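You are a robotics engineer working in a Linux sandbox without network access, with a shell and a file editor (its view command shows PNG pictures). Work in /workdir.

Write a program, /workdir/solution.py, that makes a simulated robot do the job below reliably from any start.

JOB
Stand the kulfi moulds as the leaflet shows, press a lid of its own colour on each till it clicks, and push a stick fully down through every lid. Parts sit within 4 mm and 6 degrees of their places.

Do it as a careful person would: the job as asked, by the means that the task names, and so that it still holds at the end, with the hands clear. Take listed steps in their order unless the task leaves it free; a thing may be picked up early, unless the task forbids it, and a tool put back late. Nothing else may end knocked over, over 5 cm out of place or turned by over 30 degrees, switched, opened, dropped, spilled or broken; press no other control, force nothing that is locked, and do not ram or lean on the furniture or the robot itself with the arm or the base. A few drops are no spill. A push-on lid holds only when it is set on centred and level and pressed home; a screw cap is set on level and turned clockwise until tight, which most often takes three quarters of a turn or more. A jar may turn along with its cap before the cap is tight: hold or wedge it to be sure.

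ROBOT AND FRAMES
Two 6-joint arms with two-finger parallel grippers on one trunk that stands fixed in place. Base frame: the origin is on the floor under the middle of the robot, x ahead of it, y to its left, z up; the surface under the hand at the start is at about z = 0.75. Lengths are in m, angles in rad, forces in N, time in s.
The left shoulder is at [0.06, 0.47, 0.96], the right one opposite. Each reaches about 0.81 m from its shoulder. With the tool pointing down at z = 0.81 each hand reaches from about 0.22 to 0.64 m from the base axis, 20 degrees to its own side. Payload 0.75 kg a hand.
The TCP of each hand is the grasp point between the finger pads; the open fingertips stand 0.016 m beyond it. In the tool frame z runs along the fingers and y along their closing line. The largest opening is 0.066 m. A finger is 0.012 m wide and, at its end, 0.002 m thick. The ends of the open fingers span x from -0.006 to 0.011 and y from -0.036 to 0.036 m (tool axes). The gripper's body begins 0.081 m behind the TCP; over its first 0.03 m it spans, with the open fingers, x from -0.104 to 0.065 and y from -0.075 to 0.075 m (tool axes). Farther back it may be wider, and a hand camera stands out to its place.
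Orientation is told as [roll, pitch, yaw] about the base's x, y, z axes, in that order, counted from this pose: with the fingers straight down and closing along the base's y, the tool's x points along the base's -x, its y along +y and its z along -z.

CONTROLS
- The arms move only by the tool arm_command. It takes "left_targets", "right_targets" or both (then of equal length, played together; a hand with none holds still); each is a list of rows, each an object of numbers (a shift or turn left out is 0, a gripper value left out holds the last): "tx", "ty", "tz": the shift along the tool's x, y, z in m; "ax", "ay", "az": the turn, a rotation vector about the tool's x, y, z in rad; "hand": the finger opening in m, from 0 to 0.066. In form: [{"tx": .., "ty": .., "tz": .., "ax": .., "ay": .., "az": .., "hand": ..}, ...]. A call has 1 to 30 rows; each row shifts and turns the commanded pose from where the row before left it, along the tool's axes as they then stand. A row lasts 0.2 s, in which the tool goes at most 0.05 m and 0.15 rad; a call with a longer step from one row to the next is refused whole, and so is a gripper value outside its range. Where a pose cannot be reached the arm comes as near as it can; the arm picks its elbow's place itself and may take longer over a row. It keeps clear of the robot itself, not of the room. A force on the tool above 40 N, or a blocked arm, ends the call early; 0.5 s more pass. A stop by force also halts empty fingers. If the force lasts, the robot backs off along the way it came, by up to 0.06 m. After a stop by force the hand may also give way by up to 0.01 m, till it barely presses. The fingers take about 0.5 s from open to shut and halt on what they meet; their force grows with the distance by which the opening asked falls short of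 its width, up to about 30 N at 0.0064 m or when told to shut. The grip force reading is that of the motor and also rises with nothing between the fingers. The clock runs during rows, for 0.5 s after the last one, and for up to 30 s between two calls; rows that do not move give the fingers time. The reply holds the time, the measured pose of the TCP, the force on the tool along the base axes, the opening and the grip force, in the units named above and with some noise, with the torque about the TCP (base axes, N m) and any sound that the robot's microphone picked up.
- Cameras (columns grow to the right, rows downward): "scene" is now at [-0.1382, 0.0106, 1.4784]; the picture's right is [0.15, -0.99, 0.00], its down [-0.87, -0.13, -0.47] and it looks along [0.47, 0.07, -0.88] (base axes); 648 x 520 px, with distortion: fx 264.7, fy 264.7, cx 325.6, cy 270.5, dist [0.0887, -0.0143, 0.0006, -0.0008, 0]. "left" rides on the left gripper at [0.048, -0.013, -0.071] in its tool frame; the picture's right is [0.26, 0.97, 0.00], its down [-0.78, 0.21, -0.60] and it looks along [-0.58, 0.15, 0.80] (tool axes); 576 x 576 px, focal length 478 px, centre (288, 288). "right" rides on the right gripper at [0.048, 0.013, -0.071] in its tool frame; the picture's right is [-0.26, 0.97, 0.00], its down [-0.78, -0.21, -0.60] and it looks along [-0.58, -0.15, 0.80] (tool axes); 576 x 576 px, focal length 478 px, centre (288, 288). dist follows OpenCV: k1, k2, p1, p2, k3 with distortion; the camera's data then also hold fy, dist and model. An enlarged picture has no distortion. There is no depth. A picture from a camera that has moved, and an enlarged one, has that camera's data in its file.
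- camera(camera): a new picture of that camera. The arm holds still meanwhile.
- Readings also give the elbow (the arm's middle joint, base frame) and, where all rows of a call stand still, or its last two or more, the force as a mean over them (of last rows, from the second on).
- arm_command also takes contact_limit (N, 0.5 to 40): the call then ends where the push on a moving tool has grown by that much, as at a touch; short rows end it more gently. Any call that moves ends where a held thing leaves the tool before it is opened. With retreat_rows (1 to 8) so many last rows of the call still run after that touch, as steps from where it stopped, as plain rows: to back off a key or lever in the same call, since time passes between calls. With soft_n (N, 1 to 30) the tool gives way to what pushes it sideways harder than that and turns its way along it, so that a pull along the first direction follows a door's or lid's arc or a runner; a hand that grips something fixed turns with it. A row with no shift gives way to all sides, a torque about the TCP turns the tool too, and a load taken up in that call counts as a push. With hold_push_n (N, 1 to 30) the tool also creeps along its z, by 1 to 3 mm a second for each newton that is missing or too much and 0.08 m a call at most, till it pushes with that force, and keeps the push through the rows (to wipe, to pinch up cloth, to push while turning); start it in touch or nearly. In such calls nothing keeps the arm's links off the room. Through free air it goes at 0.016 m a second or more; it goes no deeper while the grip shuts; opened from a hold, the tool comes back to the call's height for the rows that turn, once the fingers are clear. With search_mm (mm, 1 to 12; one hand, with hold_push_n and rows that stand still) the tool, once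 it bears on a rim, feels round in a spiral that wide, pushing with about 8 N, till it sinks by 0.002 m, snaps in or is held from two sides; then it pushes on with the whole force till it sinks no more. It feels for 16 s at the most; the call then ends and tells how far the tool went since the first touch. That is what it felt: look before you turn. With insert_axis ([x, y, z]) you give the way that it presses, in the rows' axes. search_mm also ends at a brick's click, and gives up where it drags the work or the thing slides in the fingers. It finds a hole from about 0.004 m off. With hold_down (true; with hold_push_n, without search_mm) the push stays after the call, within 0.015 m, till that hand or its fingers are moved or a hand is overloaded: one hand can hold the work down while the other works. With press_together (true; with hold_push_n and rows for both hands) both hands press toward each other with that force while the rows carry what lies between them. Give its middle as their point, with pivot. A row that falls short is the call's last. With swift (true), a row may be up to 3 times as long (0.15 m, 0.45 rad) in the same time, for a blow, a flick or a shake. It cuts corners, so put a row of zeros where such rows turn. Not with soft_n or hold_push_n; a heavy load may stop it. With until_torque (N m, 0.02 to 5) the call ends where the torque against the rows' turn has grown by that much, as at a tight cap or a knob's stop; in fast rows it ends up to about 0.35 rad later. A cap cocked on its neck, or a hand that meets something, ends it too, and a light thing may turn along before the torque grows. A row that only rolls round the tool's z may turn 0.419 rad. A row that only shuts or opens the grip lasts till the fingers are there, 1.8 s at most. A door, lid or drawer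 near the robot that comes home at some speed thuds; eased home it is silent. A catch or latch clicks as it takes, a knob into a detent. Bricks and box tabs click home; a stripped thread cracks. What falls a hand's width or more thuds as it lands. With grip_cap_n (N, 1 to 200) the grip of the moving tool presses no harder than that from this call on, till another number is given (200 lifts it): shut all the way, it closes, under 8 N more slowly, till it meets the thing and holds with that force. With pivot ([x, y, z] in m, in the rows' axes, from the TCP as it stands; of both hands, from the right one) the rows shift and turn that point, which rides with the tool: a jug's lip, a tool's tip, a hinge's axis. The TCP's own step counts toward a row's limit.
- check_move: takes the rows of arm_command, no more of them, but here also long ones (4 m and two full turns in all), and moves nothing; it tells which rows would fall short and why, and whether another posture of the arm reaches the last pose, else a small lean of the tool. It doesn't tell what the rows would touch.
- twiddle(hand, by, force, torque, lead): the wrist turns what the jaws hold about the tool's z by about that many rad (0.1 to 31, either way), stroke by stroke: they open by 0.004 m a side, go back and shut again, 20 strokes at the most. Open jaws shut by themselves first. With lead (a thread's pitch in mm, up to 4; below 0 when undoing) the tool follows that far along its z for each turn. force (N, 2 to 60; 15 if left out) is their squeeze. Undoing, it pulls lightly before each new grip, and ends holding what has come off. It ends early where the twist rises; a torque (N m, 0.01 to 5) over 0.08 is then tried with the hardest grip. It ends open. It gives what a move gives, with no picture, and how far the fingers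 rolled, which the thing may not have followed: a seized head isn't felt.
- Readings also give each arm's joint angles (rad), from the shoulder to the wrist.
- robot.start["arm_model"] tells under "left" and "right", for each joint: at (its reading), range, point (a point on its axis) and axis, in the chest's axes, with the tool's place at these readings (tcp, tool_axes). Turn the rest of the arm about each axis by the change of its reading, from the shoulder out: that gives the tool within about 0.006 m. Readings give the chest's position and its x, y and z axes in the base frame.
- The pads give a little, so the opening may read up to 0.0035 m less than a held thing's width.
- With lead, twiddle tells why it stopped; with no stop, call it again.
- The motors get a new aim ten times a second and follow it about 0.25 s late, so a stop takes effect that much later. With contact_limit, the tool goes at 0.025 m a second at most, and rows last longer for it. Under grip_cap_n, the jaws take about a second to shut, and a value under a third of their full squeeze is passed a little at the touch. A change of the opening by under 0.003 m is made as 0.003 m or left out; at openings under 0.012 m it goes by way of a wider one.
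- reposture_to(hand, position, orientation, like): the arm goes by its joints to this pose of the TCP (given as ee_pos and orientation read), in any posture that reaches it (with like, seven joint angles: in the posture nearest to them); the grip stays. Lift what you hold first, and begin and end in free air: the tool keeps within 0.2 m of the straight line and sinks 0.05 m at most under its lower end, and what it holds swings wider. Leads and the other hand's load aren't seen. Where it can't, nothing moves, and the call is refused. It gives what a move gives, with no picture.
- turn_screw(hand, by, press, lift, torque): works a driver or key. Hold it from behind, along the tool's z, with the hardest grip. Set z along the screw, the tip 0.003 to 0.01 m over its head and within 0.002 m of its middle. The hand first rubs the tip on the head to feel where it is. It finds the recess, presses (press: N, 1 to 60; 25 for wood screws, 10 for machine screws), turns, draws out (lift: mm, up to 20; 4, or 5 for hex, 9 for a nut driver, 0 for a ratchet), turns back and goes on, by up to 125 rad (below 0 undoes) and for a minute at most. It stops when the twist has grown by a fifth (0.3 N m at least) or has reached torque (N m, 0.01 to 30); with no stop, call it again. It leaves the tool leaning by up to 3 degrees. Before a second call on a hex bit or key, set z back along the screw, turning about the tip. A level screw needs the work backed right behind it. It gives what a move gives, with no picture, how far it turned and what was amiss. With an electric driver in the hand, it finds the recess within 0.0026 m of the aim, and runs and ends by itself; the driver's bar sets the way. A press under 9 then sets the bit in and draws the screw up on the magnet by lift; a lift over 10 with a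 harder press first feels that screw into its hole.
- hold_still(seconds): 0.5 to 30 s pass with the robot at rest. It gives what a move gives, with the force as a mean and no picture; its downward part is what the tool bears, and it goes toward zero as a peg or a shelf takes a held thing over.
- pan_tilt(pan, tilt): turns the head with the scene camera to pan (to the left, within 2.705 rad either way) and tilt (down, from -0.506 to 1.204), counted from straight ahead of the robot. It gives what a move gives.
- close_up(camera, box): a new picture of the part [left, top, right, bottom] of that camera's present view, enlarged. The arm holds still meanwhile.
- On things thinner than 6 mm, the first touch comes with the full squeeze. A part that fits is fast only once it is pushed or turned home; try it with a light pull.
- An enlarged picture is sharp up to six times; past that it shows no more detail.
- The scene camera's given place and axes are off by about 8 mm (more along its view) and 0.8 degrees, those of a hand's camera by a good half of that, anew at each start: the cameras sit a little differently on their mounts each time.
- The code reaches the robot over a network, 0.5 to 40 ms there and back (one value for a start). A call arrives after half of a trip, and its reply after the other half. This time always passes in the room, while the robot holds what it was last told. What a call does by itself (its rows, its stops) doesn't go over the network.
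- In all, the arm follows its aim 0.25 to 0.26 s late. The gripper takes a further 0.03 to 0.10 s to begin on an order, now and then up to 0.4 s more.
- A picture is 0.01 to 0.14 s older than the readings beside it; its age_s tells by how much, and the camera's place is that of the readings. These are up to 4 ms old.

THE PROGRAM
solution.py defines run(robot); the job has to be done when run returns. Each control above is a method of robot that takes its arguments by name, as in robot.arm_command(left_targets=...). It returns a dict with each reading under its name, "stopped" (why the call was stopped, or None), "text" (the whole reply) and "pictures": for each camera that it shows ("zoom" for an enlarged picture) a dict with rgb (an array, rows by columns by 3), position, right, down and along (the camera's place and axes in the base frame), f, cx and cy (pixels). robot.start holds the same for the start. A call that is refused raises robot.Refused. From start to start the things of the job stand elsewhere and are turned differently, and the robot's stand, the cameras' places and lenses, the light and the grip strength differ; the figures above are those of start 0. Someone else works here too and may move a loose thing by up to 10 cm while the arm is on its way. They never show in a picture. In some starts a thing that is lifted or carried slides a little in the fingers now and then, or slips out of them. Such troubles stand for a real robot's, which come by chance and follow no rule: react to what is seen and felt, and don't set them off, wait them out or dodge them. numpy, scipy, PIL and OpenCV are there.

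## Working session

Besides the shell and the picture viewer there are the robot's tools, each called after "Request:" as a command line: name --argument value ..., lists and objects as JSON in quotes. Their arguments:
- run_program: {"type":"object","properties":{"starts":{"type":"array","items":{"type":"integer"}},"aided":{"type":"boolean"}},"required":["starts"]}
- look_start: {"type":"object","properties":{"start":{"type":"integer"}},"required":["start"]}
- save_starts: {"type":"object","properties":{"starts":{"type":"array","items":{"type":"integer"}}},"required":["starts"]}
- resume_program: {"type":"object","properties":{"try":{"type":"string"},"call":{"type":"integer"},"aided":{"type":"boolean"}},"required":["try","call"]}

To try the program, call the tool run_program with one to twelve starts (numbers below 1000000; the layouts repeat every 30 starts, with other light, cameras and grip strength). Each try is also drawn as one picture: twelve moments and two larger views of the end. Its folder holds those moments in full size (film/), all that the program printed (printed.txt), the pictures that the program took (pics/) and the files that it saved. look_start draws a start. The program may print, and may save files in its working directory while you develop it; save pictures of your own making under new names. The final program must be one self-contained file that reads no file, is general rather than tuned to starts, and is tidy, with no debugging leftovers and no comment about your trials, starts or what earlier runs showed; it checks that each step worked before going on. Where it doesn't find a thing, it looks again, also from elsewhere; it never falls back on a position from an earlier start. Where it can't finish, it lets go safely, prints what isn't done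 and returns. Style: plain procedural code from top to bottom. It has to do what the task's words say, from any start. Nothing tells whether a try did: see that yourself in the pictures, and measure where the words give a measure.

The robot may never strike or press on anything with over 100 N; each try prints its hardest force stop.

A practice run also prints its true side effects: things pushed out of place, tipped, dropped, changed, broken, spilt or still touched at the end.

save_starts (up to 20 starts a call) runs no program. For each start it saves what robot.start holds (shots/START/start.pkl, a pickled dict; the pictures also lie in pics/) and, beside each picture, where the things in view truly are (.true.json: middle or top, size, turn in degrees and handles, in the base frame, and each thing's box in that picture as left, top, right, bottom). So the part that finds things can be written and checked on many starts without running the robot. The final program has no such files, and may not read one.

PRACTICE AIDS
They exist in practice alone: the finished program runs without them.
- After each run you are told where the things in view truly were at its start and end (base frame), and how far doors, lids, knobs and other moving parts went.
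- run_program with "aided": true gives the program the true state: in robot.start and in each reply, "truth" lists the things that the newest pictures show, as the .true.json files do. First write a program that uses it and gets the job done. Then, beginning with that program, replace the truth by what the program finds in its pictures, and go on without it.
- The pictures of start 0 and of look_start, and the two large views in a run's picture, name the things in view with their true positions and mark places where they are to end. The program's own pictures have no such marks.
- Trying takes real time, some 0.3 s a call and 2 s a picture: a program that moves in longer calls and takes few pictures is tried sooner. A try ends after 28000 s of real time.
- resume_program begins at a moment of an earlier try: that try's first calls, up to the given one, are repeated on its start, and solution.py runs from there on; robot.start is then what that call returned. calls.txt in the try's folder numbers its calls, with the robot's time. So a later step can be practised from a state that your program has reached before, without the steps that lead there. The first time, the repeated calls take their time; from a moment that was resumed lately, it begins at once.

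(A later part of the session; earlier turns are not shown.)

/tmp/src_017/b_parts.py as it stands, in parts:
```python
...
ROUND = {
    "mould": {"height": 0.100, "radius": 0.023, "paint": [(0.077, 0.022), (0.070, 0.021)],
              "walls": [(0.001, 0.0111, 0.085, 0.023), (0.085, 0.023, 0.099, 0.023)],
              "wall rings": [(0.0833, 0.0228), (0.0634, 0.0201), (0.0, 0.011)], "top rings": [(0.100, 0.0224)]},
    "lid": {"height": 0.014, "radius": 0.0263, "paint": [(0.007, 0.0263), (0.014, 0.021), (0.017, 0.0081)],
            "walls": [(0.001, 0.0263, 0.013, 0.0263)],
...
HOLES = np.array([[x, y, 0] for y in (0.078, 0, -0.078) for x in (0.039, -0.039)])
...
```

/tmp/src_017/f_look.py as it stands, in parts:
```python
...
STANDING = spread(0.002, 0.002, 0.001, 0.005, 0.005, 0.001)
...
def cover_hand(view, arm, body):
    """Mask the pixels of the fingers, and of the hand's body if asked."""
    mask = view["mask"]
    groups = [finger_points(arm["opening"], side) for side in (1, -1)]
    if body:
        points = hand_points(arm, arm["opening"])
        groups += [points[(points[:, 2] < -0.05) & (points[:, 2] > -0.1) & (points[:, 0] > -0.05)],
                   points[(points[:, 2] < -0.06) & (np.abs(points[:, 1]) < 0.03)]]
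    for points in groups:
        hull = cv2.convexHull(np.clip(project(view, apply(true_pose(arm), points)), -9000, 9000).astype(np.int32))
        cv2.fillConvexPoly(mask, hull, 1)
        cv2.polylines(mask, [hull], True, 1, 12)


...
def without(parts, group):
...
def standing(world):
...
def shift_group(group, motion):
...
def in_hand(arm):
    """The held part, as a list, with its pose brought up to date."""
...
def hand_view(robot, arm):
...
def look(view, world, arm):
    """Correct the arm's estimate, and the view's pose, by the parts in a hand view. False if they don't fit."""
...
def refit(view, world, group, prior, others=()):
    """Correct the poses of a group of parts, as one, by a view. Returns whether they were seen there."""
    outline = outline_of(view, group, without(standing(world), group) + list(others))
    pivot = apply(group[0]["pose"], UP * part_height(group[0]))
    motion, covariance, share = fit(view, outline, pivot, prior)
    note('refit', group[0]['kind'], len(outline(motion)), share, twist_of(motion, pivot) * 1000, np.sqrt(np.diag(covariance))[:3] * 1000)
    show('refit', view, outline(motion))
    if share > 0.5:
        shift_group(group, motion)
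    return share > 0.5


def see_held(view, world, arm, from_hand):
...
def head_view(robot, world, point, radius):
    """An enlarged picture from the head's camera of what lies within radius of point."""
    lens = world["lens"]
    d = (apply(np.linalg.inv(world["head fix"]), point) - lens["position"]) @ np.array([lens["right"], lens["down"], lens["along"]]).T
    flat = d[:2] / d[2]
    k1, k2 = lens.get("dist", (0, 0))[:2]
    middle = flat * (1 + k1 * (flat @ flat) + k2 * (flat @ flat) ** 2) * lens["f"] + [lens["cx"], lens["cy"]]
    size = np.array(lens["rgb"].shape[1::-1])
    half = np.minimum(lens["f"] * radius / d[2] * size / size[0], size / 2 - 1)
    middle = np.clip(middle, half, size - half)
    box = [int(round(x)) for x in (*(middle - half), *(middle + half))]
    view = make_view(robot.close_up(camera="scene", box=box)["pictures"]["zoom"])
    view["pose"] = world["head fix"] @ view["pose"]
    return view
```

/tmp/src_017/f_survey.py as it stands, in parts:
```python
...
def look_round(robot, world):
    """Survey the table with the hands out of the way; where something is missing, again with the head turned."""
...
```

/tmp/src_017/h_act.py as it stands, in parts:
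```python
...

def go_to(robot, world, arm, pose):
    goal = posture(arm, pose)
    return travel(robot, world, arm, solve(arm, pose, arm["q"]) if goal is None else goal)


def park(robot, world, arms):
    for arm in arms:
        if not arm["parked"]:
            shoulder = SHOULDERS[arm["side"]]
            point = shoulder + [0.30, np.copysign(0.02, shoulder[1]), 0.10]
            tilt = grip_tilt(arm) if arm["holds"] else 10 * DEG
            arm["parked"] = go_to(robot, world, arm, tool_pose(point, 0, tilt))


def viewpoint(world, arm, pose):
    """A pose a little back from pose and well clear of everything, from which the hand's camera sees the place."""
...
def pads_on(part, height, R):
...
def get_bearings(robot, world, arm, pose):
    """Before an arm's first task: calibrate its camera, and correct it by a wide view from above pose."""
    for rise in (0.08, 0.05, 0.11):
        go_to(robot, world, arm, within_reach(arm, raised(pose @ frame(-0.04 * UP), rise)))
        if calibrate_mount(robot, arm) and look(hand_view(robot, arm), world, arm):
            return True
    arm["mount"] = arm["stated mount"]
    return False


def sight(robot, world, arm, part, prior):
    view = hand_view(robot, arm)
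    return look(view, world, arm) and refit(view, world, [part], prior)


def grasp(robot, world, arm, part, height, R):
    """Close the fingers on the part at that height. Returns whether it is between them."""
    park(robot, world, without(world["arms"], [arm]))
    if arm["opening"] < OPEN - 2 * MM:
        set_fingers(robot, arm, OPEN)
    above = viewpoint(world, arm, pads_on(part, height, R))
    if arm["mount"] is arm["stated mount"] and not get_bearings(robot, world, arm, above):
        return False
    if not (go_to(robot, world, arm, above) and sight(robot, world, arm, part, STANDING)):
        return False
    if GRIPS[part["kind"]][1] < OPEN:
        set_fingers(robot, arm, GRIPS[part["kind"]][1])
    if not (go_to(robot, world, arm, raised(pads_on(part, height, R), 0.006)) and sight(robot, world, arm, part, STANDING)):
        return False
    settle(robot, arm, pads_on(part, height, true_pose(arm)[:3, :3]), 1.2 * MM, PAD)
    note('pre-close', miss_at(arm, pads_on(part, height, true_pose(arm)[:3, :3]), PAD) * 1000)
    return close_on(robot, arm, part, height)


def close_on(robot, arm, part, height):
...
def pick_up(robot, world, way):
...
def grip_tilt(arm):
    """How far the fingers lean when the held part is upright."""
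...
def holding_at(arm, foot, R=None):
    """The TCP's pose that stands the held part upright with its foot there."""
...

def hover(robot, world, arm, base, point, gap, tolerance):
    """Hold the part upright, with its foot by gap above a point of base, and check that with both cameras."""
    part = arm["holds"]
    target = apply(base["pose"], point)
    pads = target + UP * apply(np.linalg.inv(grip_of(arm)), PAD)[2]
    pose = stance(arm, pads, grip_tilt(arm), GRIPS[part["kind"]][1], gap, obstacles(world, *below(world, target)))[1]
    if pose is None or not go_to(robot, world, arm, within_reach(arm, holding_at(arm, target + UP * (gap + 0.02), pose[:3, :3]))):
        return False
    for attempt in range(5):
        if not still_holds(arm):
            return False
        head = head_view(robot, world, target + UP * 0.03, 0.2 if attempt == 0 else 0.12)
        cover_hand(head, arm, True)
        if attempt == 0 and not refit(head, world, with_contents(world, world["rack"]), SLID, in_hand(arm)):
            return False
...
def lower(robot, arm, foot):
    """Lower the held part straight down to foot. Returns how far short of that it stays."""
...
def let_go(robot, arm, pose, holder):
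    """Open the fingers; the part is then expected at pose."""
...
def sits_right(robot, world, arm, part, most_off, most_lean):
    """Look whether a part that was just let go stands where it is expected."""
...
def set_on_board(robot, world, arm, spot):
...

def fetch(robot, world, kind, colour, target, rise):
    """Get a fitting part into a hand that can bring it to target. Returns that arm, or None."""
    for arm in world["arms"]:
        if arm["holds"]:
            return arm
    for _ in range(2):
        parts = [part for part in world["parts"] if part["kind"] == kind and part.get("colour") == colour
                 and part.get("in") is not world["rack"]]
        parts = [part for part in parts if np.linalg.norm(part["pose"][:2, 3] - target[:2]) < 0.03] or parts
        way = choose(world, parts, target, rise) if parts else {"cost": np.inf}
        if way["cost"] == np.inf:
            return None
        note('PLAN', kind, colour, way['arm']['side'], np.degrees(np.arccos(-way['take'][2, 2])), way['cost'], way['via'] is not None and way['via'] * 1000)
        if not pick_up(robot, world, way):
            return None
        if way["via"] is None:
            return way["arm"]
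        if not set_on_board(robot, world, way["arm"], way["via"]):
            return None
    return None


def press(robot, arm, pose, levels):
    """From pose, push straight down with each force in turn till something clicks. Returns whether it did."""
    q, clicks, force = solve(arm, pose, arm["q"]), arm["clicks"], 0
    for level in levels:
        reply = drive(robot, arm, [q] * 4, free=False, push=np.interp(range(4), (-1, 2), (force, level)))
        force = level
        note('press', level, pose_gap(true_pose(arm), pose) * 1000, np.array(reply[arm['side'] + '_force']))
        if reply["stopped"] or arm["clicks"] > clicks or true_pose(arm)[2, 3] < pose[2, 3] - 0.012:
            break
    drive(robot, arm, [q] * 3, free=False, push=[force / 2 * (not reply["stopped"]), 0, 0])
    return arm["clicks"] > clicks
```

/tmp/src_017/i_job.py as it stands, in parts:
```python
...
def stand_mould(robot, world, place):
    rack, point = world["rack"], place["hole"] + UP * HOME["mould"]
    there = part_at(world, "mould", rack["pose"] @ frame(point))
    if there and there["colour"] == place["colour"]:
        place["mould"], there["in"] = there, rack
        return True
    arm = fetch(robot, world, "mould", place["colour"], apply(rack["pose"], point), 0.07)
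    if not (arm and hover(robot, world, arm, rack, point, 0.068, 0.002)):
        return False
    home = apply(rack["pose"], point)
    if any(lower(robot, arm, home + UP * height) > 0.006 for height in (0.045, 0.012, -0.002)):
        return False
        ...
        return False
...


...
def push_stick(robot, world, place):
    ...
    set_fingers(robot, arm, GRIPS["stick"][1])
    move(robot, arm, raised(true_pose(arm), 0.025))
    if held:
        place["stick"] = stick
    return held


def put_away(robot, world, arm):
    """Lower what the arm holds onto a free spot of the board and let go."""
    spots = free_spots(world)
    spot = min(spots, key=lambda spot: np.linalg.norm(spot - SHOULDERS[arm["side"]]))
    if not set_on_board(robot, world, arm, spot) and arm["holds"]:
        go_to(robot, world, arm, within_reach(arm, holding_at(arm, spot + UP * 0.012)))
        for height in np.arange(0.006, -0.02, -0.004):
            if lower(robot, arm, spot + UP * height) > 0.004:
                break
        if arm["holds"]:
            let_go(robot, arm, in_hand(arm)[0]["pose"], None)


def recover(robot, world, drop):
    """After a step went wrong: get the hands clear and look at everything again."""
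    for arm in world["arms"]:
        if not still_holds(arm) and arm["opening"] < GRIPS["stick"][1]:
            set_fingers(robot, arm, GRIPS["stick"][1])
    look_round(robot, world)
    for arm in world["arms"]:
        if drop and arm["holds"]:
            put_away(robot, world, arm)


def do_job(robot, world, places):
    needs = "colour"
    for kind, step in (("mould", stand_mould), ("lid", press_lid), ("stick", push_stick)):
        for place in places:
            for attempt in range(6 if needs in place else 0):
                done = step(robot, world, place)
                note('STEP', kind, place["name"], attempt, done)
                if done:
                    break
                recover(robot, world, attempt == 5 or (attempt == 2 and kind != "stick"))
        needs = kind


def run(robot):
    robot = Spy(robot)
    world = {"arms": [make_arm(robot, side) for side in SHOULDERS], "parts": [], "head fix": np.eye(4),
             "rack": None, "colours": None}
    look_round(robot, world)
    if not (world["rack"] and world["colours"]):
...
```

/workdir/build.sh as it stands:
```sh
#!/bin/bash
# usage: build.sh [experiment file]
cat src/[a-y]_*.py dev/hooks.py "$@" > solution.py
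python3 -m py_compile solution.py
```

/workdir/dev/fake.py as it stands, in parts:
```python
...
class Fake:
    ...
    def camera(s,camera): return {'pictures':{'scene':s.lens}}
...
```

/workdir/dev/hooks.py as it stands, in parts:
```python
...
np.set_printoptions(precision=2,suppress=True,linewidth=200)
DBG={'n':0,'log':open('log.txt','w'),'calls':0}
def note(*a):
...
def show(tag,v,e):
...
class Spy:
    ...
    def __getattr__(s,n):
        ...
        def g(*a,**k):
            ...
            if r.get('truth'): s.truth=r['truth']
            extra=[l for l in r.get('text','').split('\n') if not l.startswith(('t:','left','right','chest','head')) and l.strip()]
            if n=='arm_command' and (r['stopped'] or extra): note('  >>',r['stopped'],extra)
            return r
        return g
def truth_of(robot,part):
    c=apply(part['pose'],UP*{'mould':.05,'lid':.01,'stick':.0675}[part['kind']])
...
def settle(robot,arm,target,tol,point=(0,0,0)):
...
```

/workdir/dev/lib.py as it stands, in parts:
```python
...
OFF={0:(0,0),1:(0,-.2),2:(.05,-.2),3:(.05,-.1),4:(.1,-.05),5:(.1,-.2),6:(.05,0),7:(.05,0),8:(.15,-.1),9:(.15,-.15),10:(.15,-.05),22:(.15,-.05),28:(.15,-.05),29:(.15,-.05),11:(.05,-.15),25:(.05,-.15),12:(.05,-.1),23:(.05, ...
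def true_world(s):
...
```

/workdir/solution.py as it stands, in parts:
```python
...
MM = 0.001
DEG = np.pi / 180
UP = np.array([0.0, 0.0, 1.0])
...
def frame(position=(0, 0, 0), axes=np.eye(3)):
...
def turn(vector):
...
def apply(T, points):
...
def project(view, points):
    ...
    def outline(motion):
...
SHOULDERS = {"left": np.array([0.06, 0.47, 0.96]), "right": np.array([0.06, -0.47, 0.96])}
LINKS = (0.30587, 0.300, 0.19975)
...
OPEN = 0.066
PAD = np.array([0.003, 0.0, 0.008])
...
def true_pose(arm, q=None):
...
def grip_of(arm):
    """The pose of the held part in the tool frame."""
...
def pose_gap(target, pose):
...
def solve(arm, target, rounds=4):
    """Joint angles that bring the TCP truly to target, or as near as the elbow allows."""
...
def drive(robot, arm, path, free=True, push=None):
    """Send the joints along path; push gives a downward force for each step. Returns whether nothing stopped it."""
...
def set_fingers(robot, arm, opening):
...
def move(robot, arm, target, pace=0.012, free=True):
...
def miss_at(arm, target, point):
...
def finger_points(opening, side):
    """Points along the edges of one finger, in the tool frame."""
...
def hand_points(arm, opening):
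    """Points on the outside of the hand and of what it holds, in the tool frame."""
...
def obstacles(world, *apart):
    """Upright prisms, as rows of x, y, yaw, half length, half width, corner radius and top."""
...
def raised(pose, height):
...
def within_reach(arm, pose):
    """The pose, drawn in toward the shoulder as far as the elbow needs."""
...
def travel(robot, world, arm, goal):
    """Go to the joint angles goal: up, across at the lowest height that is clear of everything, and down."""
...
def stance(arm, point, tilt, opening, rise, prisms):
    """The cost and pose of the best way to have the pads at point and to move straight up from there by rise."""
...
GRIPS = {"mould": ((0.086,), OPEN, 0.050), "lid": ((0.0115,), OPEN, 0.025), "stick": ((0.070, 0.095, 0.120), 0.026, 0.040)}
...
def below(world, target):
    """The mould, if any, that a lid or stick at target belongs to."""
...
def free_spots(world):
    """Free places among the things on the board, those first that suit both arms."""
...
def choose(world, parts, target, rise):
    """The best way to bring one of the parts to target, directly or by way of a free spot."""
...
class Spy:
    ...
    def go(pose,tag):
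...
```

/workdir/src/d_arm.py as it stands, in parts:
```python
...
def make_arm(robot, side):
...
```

View /workdir/pics/m1.png

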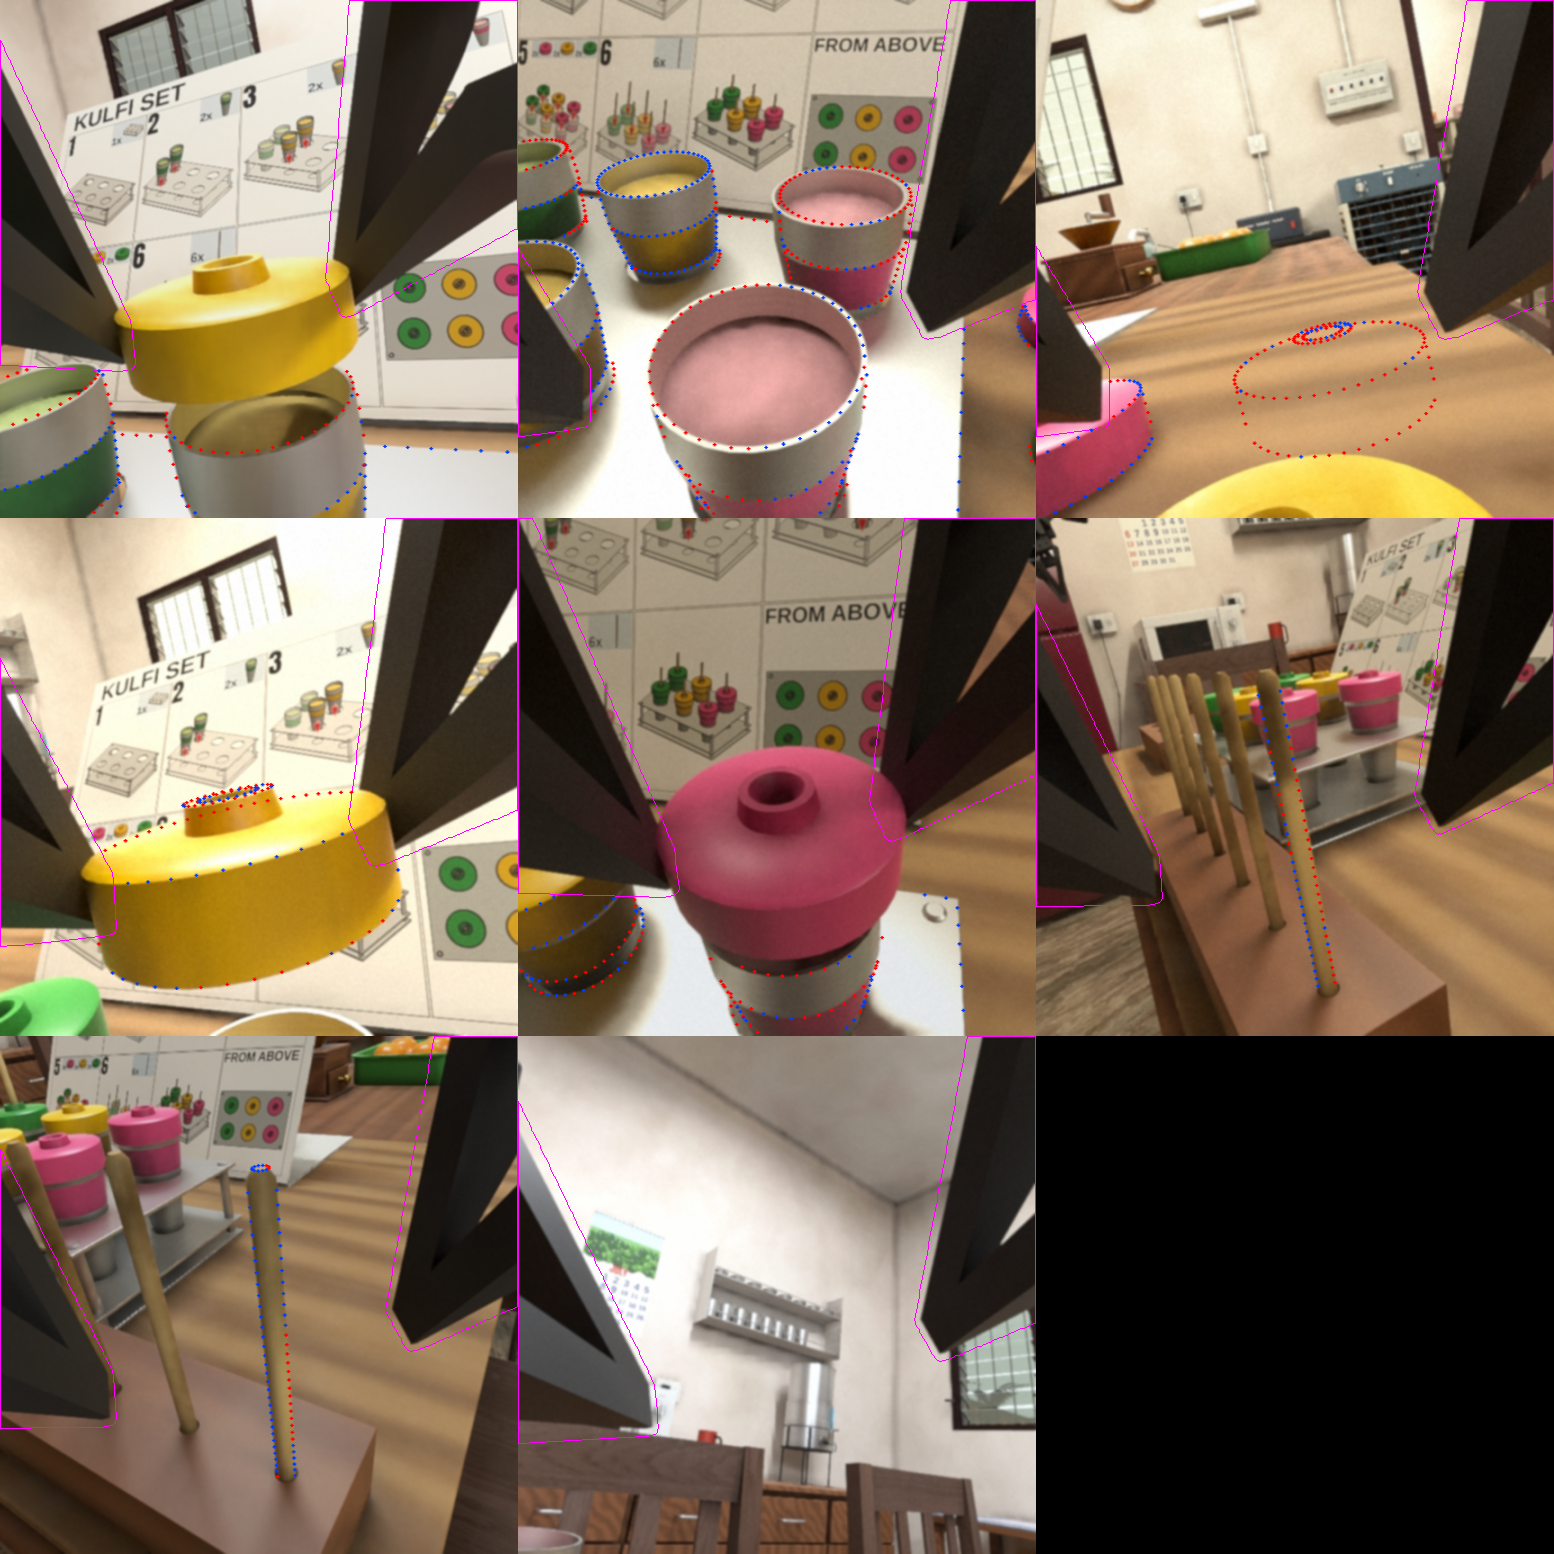

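```bash
cd /workdir && python3 - <<'E'
p='src/f_look.py'; s=open(p).read()
s=s.replace('''    """Mask the pixels of the fingers, and of the hand's body if asked."""
    mask = view["mask"]
    groups = [finger_points(arm["opening"], side) for side in (1, -1)]
    if body:
        points = hand_points(arm, arm["opening"])
        groups += [points[(points[:, 2] < -0.05) & (points[:, 2] > -0.1) & (points[:, 0] > -0.05)],
                   points[(points[:, 2] < -0.06) & (np.abs(points[:, 1]) < 0.03)]]
    for points in groups:
        hull = cv2.convexHull(np.clip(project(view, apply(true_pose(arm), points)), -9000, 9000).astype(np.int32))
''','''    """Mask the pixels of the fingers, and of the hand's body and the forearm if asked."""
    mask, pose = view["mask"], true_pose(arm)
    groups = [finger_points(arm["opening"], side) for side in (1, -1)]
    if body:
        points, ball = hand_points(arm, arm["opening"]), 0.055 * np.r_[np.eye(3), -np.eye(3)]
        elbow = SHOULDERS[arm["side"]] + turn(UP * arm["q"][0]) @ turn([0, arm["q"][1], 0]) @ [LINKS[0], 0, 0]
        groups += [points[(points[:, 2] < -0.05) & (points[:, 2] > -0.1) & (points[:, 0] > -0.05)],
                   np.r_[points[(points[:, 2] < -0.06) & (np.abs(points[:, 1]) < 0.03)], ball - UP * LINKS[2]],
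                   np.r_[ball - UP * LINKS[2], ball + apply(np.linalg.inv(pose), elbow)]]
    for points in groups:
        hull = cv2.convexHull(np.clip(project(view, apply(pose, points)), -9000, 9000).astype(np.int32))
''')
s=s.replace('''    show('refit', view, outline(motion))
    if share > 0.5:
        shift_group(group, motion)
    return share > 0.5
''','''    show('refit', view, outline(motion))
    seen = share > (0.36 if group[0]["kind"] == "stick" else 0.5)
    if seen:
        shift_group(group, motion)
    return seen
''')
s=s.replace('''size = np.array(lens["rgb"].shape[1::-1])''','''size = np.array(lens["rgb"].shape[1::-1])''')
open(p,'w').write(s)

p='src/h_act.py'; s=open(p).read()
a=s.index('def go_to('); b=s.index('def park(')
s=s[:a]+s[b:]
s=s.replace('go_to(','travel(')
s=s.replace('''    park(robot, world, without(world["arms"], [arm]))
    if arm["opening"] < OPEN - 2 * MM:
        set_fingers(robot, arm, OPEN)
    above = viewpoint(world, arm, pads_on(part, height, R))
    if arm["mount"] is arm["stated mount"] and not get_bearings(robot, world, arm, above):
        return False
    if not (travel(robot, world, arm, above) and sight(robot, world, arm, part, STANDING)):
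        return False
''','''    if arm["opening"] < OPEN - 2 * MM:
        set_fingers(robot, arm, OPEN)
    if not (travel(robot, world, arm, viewpoint(world, arm, pads_on(part, height, R))) and sight(robot, world, arm, part)):
        return False
''')
s=s.replace('sight(robot, world, arm, part, STANDING)','sight(robot, world, arm, part)').replace('''def sight(robot, world, arm, part, prior):
    view = hand_view(robot, arm)
    return look(view, world, arm) and refit(view, world, [part], prior)''','''def sight(robot, world, arm, part):
    view = hand_view(robot, arm)
    return look(view, world, arm) and refit(view, world, [part], STANDING)''')
s=s.replace('''    for rise in (0.08, 0.05, 0.11):
        travel(robot, world, arm, within_reach(arm, raised(pose @ frame(-0.04 * UP), rise)))
''','''    for rise in (0.08, 0.05, 0.11):
        travel(robot, world, arm, within_reach(arm, raised(viewpoint(world, arm, pose) @ frame(-0.04 * UP), rise)))
''')
s=s.replace('''    settle(robot, arm, pads_on(part, height, true_pose(arm)[:3, :3]), 1.2 * MM, PAD)
    note('pre-close', miss_at(arm, pads_on(part, height, true_pose(arm)[:3, :3]), PAD) * 1000)
    return close_on(robot, arm, part, height)
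''','''    return settle(robot, arm, pads_on(part, height, true_pose(arm)[:3, :3]), 1.2 * MM, PAD) and close_on(robot, arm, part, height)
''')
s=s.replace('''def hover(robot, world, arm, base, point, gap, tolerance):
    """Hold the part upright, with its foot by gap above a point of base, and check that with both cameras."""
    part = arm["holds"]
    target = apply(base["pose"], point)
    pads = target + UP * apply(np.linalg.inv(grip_of(arm)), PAD)[2]
    pose = stance(arm, pads, grip_tilt(arm), GRIPS[part["kind"]][1], gap, obstacles(world, *below(world, target)))[1]
''','''def delivery(world, arm, target, rise):
    """The best pose from which the arm can set what it holds on target, or None."""
    pads, prisms = target + UP * apply(np.linalg.inv(grip_of(arm)), PAD)[2], obstacles(world, *below(world, target))
    return stance(arm, pads, grip_tilt(arm), GRIPS[arm["holds"]["kind"]][1], rise, prisms, 0)[1]


def hover(robot, world, arm, base, point, gap, tolerance):
    """Hold the part upright, with its foot by gap above a point of base, and check that with both cameras."""
    part = arm["holds"]
    target = apply(base["pose"], point)
    pose = delivery(world, arm, target, gap)
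''')
a=s.index('def fetch('); b=s.index('def press(')
s=s[:a]+'''def put_away(robot, world, arm):
    """Lower what the arm holds onto a free spot of the board and let go."""
    spots = sorted(free_spots(world), key=lambda spot: delivery(world, arm, spot, 0.01) is None)
    if not spots or set_on_board(robot, world, arm, spots[0]) or not arm["holds"]:
        return
    travel(robot, world, arm, within_reach(arm, holding_at(arm, spots[0] + UP * 0.012)))
    for height in np.arange(0.006, -0.02, -0.004):
        if lower(robot, arm, spots[0] + UP * height) > 0.004:
            break
    if arm["holds"]:
        let_go(robot, arm, in_hand(arm)[0]["pose"], None)


def fetch(robot, world, kind, colour, target, rise):
    """Get a fitting part into a hand that can bring it to target. Returns that arm, or None."""
    for _ in range(6):
        arm = next((arm for arm in world["arms"] if arm["holds"]), None)
        if arm and arm["holds"].get("colour") == colour and (kind == "stick" or delivery(world, arm, target, rise) is not None):
            return arm
        if arm:
            put_away(robot, world, arm)
        parts = [part for part in standing(world) if part["kind"] == kind and part.get("colour") == colour
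                 and part.get("in") is not world["rack"]]
        parts = [part for part in parts if np.linalg.norm(part["pose"][:2, 3] - target[:2]) < 0.03] or parts
        way = choose(world, parts, target, rise) if parts else {"cost": np.inf}
        if way["cost"] == np.inf:
            return None
        arm = way["arm"]
        note('PLAN', kind, colour, arm['side'], np.degrees(np.arccos(-way['take'][2, 2])), way['cost'], solve(arm, way['take']), way['via'] is not None and way['via'] * 1000)
        park(robot, world, without(world["arms"], [arm]))
        if arm["mount"] is arm["stated mount"]:
            worked = get_bearings(robot, world, arm, way["take"])
        else:
            worked = pick_up(robot, world, way) and (way["via"] is None or set_on_board(robot, world, arm, way["via"]))
        if not worked:
            return None
    return None


'''+s[b:]
a=s.index('def press(')
s=s[:a]+'''def press(robot, arm, pose, levels):
    """From pose, push straight down with each force in turn till something clicks. Returns whether it did."""
    q, clicks, force = solve(arm, pose), arm["clicks"], 0
    for level in levels:
        went = drive(robot, arm, [q] * 4, free=False, push=np.interp(range(4), (-1, 2), (force, level)))
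        force = level * went
        note('press', level, pose_gap(true_pose(arm), pose) * 1000)
        if not went or arm["clicks"] > clicks or true_pose(arm)[2, 3] < pose[2, 3] - 0.012:
            break
    drive(robot, arm, [q] * 3, free=False, push=[force / 2, 0, 0])
    return arm["clicks"] > clicks
'''
open(p,'w').write(s)

p='src/i_job.py'; s=open(p).read()
s=s.replace('''if any(lower(robot, arm, home + UP * height) > 0.006 for height in (0.045, 0.012, -0.002)):''','''if any(lower(robot, arm, home + UP * height) > 0.011 for height in (0.040, 0.012, -0.002)):''')
a=s.index('def put_away('); b=s.index('def recover(')
s=s[:a]+s[b:]
s=s.replace('''    move(robot, arm, raised(true_pose(arm), 0.025))
    if held:
        place["stick"] = stick
    return held
''','''    move(robot, arm, raised(true_pose(arm), 0.025))
    if held:
        note('STICK', sits_right(robot, world, arm, dict(stick), 0.004, 5 * DEG))
        place["stick"] = stick
    return held
''')
a=s.index('def do_job('); b=s.index('def run(')
s=s[:a]+'''def do_job(robot, world, places):
    needs = "colour"
    for kind, step in (("mould", stand_mould), ("lid", press_lid), ("stick", push_stick)):
        for place in places * 2:
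            for attempt in range(4 if needs in place and kind not in place else 0):
                note('CHECKPOINT', checkpoint(world, places))
                done = step(robot, world, place)
                note('STEP', kind, place["name"], attempt, done)
                if done:
                    break
                recover(robot, world, attempt % 2 and kind != "stick")
        for arm in world["arms"]:
            if arm["holds"]:
                put_away(robot, world, arm)
        needs = kind


'''+s[b:]
open(p,'w').write(s)

p='dev/hooks.py'; s=open(p).read()
s=s.replace('''            extra=[l for l in r.get('text','').split('\\n') if not l.startswith(('t:','left','right','chest','head')) and l.strip()]
''','''            extra=[l for l in r.get('text','').split('\\n') if not l.startswith(('t:','left_','right_','chest','head','stops so far')) and 'joints allow' not in l and l.strip()]
            DBG['t']=r.get('t',0)
            if DBG['calls']>DBG['cap'] or time.time()-DBG['t0']>DBG['wall']: note('CAP'); raise Cap()
''')
s=s.replace("DBG={'n':0,'log':open('log.txt','w'),'calls':0}","DBG={'n':0,'log':open('log.txt','w'),'calls':0,'cap':1150,'wall':3900,'t0':time.time()}\nclass Cap(BaseException): pass")
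s+='''
def checkpoint(world,places):
    w={k:v for k,v in world.items() if k not in('views','lens')}
    pickle.dump((w,places),open(f"c{DBG['calls']:04d}.pkl",'wb')); return f"t={DBG.get('t')} wall={time.time()-DBG['t0']:.0f} cpu={time.process_time():.0f}"
_run=run
def run(robot):
    try: _run(robot)
    except Cap: print('capped')
'''
open(p,'w').write(s)
E
cat > dev/resume.py <<'E'
"""usage: resume.py runs/DIR CALL [extra.py] : build a solution.py that goes on from that checkpoint"""
import sys,base64,subprocess,zlib
blob=base64.b64encode(zlib.compress(open(f"{sys.argv[1]}/c{int(sys.argv[2]):04d}.pkl",'rb').read())).decode()
open('/tmp/res.py','w').write(f'''
import base64,zlib
def restore(robot):
    DBG['calls']={int(sys.argv[2])}; DBG['cap']=DBG['calls']+700
    world,places=pickle.loads(zlib.decompress(base64.b64decode("{blob}")))
    world["lens"], world["views"] = robot.camera(camera="scene")["pictures"]["scene"], []
    return world,places
def _run(robot):
    robot=Spy(robot); world,places=restore(robot)
    work(robot,world,places)
'''+''.join(open(f).read() for f in sys.argv[3:]))
subprocess.run(['./build.sh','/tmp/res.py'])
E
sed -n '/^def run/,$p' src/i_job.py
```

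```text
def run(robot):
    robot = Spy(robot)
    world = {"arms": [make_arm(robot, side) for side in SHOULDERS], "parts": [], "head fix": np.eye(4),
             "rack": None, "colours": None}
    look_round(robot, world)
    if not (world["rack"] and world["colours"]):
        print("Nothing is done: the rack or the leaflet was not found.")
        return
    names = [f"{row} {column}" for column in ("left", "middle", "right") for row in ("far", "near")]
    places = [{"hole": hole, "colour": colour, "name": name} for hole, colour, name in zip(HOLES, world["colours"], names)]
    do_job(robot, world, places)
    park(robot, world, world["arms"])
    show('end', head_view(robot, world, world['rack']['pose'][:3, 3] + UP * .08, .17), [])
    undone = [f"{kind} ({place['name']})" for place in places for kind in ROUND if kind not in place]
    print("Not done: " + ", ".join(undone) if undone else "All six moulds stand with their lids and sticks.")
```

```bash
cd /workdir && python3 - <<'E'
p='src/i_job.py'; s=open(p).read()
s=s.replace("sits_right(robot, world, arm, dict(stick), 0.004, 5 * DEG))","sits_right(robot, world, arm, stick, 0.004, 5 * DEG))")
a=s.index('def run(')
s=s[:a]+'''def work(robot, world, places):
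    do_job(robot, world, places)
    park(robot, world, world["arms"])
    show('end', head_view(robot, world, world['rack']['pose'][:3, 3] + UP * .08, .17), [])
    undone = [f"{kind} ({place['name']})" for place in places for kind in ROUND if kind not in place]
    print("Not done: " + ", ".join(undone) if undone else "All six moulds stand with their lids and sticks.")


def run(robot):
    robot = Spy(robot)
    world = {"arms": [make_arm(robot, side) for side in SHOULDERS], "parts": [], "head fix": np.eye(4),
             "rack": None, "colours": None}
    look_round(robot, world)
    if not (world["rack"] and world["colours"]):
        print("Nothing is done: the rack or the leaflet was not found.")
        return
    names = [f"{row} {column}" for column in ("left", "middle", "right") for row in ("far", "near")]
    work(robot, world, [{"hole": hole, "colour": colour, "name": name}
                        for hole, colour, name in zip(HOLES, world["colours"], names)])
'''
open(p,'w').write(s)
E
cat > dev/t6.py <<'E'
from lib import *
import lib
class Rb: pass
rb=Rb(); rb.start=pickle.load(open(f'/workdir/shots/0/start.pkl','rb'))
arms=[make_arm(rb,h) for h in SHOULDERS]
log=[]
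def fdrive(robot,arm,path,free=True,push=None):
    P=np.array(path); log.append((P[:,4].min(),np.abs(np.diff(np.r_[[arm['q']],P],axis=0)).max(),len(P),max(true_pose(arm,q)[2,3] for q in P))); arm['q']=P[-1]; return True
lib.drive=fdrive
seen=set()
for s in [int(x) for x in sys.argv[1:]] or range(30):
  if OFF[s] in seen: continue
  seen.add(OFF[s]); W=true_world(s); world={'parts':W,'arms':arms,'rack':W[-1]}; rack=W[-1]; out=[]; t0=time.time(); used=[]; log.clear(); fails=0
  for a in arms: a['error spread']*=0.01
  for kind in ('mould','lid','stick'):
    for k in range(6):
      col=['green','yellow','pink'][k//2]; hole=apply(rack['pose'],HOLES[k])
      tgt,rise={'mould':(hole+UP*.003,.07),'lid':(hole+UP*.095,.025),'stick':(hole+UP*.075,.05)}[kind]
      cand=[p for p in W if p['kind']==kind and p.get('colour',col)==col and not any(p is u for u in used)]; txt=''
      for _ in range(2):
        b=choose(world,cand,tgt,rise)
        if b['cost']>1e9: txt+='X'; break
        p,a=b['part'],b['arm']; txt+=f"{a['side'][0]}{np.degrees(np.arccos(-b['take'][2,2])):.0f}({b['cost']:.0f})"
        for o in arms: o['parked']=o is a
        park(None,world,arms); a['opening']=OPEN
        fails+=not travel(None,world,a,viewpoint(world,a,b['take'])); a['opening']=GRIPS[kind][1]; fails+=not travel(None,world,a,raised(b['take'],.006))
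        a['grip']=np.linalg.inv(b['take'])@p['pose']; a['holds']=p; p['held']=True; move(None,a,raised(b['take'],GRIPS[kind][2]))
        t=tgt if b['via'] is None else b['via']; r=rise if b['via'] is None else .01
        pose=delivery(world,a,t,r); fails+=not travel(None,world,a,within_reach(a,holding_at(a,t+UP*(r+.02),pose[:3,:3]))); move(None,a,holding_at(a,t))
        a['holds']=None; p['held']=False; p['pose']=frame(t if kind!='stick' else hole+UP*.023); move(None,a,raised(true_pose(a),.025))
        if b['via'] is None: break
        p['relayed']=True; txt+='>'
      out.append(txt); used.append(p)
    out.append('|')
  L=np.array(log); print(OFF[s],' '.join(out),'fails',fails,'minq4 %.2f maxstep %.2f rows %d zmax %.2f'%(L[:,0].min(),L[:,1].max(),L[:,2].sum(),L[:,3].max()),round(time.time()-t0),flush=True)
E
cd dev; (python3 t6.py 8 9 10 0 1 11 14 > /tmp/a.txt 2>&1 & python3 t6.py 2 3 4 5 6 13 15 17 > /tmp/b.txt 2>&1; wait); cat /tmp/a.txt /tmp/b.txt
```

```text
(0.15, -0.1) l20(19)>r56(11) l44(11) l20(12)>r44(4) l28(9)>r28(0) l20(9)>r36(1) l28(9)>r20(0) | r50(23) r36(8) r44(6) r28(5) r36(3) r20(6) | r56(12) r36(5) r44(5) r28(1) r36(3) r20(0) | fails 0 minq4 0.37 maxstep 0.21 rows 2028 zmax 1.07 29
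(0.15, -0.15) l20(13)>r44(5) l28(15)>r28(1) l20(9)>r36(1) l36(9)>r20(0) l28(9)>r28(1) l28(10)>r20(1) | r44(16) r28(1) r36(3) r12(6) r36(3) r20(5) | r50(7) r28(3) r36(3) r20(1) r28(2) r20(0) | fails 0 minq4 0.45 maxstep 0.20 rows 2045 zmax 1.07 31
(0.15, -0.05) l50(12) l36(6) l20(15)>r50(7) l20(10)>r36(1) l20(10)>r36(2) l28(9)>r20(0) | r20(22)>l50(13) r28(12)>l36(2) r50(12) r36(6) r44(5) r20(7) | l56(12) r50(7) r50(8) r36(3) r44(5) r20(1) | fails 0 minq4 0.33 maxstep 0.21 rows 2171 zmax 1.07 32
(0, 0) l20(1) l4(1) l28(2) l20(1) l12(8)>r20(0) l36(4) | r12(10)>l20(1) r28(7) r28(1) r28(4) r20(0) r20(4) | l20(0) l28(0) l36(2) r20(1) r20(1) r12(0) | fails 0 minq4 0.50 maxstep 0.17 rows 1706 zmax 1.07 22
(0, -0.2) r28(0) l36(9) r36(3) l12(8)>r20(0) r44(5) l20(8)>r12(0) | r12(1) r20(2) r20(1) r4(2) r12(1) r20(5) | r20(1) r20(1) r20(1) r20(1) r12(1) r12(0) | fails 0 minq4 0.44 maxstep 0.17 rows 1661 zmax 1.07 19
(0.05, -0.15) r44(4) l36(5) l20(8)>r20(0) l20(8)>r20(0) l20(8)>r20(0) l20(8)>r12(0) | r20(1) r20(3) r20(0) r4(2) r20(1) r20(5) | r28(2) r20(1) r20(1) r20(1) r20(1) r12(0) | fails 0 minq4 0.46 maxstep 0.15 rows 1778 zmax 1.07 23
(0.1, 0) l36(3) l20(3) l20(13)>r44(5) l36(5) l20(9)>r36(1) l20(9)>r20(1) | r20(12)>l36(3) r44(11) r44(8) r28(5) r36(2) r20(4) | l36(2) l44(4) r50(7) r36(3) r36(3) r20(0) | fails 0 minq4 0.45 maxstep 0.19 rows 1955 zmax 1.07 27
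(0.05, -0.2) r36(2) l12(9)>r20(0) r44(6) l20(8)>r20(0) r50(8) l20(8)>r12(0) | r20(1) r20(2) r20(0) r4(2) r20(1) r20(6) | r20(1) r20(1) r20(1) r20(1) r20(1) r12(0) | fails 0 minq4 0.32 maxstep 0.18 rows 1700 zmax 1.07 19
(0.05, -0.1) l44(6) l28(4) l20(8)>r20(0) l20(8)>r20(0) l20(8)>r20(0) l20(8)>r20(0) | r28(6) r20(3) r20(0) r4(2) r20(0) r20(5) | r36(3) r20(1) r20(1) r20(1) r20(0) r12(0) | fails 0 minq4 0.44 maxstep 0.18 rows 1806 zmax 1.07 24
(0.1, -0.05) l44(5) l28(4) l20(10)>r36(2) l20(9)>r28(0) l20(8)>r28(0) l20(8)>r20(0) | r20(13)>l44(5) r36(10) r36(4) r20(5) r28(1) r20(4) | l44(4) r36(5) r44(5) r28(2) r28(2) r20(0) | fails 0 minq4 0.44 maxstep 0.19 rows 2029 zmax 1.07 27
(0.1, -0.2) r44(4) l20(11)>r20(0) l28(9)>r20(0) l20(9)>r20(0) l28(9)>r20(0) l28(9)>r12(0) | r28(2) r20(2) r20(0) r4(2) r28(1) r20(6) | r28(2) r20(1) r20(1) r20(1) r20(1) r12(0) | fails 0 minq4 0.51 maxstep 0.16 rows 1879 zmax 1.07 26
(0.05, 0) l28(2) l12(2) l36(9) l28(2) l20(8)>r28(0) l36(8) | r20(10)>l20(1) r36(7) r36(3) r28(4) r28(1) r20(5) | l28(0) l36(2) l44(4) r28(2) r28(2) r12(0) | fails 0 minq4 0.44 maxstep 0.19 rows 1740 zmax 1.07 23
(0, -0.05) l20(2) l12(2) l36(8) l28(2) l12(8)>r20(0) l44(10) | r28(7) r20(2) r20(0) r4(2) r20(0) r20(4) | l28(1) r28(2) r20(1) r20(1) r12(0) r12(0) | fails 0 minq4 0.48 maxstep 0.18 rows 1584 zmax 1.07 19
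(0, -0.15) r36(2) l28(4) r50(8) l12(8)>r20(0) l20(8)>r20(0) l12(8)>r12(0) | r12(1) r12(2) r20(0) r4(2) r12(1) r20(6) | r20(1) r20(1) r20(1) r12(1) r20(1) r12(0) | fails 0 minq4 0.31 maxstep 0.18 rows 1737 zmax 1.07 21
(0.1, -0.1) l50(10) l36(5) l20(9)>r28(1) l20(8)>r20(0) l20(8)>r20(0) l20(8)>r12(0) | r44(13) r28(1) r28(1) r12(4) r20(1) r28(5) | r44(6) r28(2) r36(3) r20(0) r20(1) r12(0) | fails 0 minq4 0.42 maxstep 0.20 rows 1856 zmax 1.07 25
```

```bash
cd /workdir && ./build.sh && python3 -m pyflakes solution.py 2>/dev/null | head
```

```text
(no output)
```

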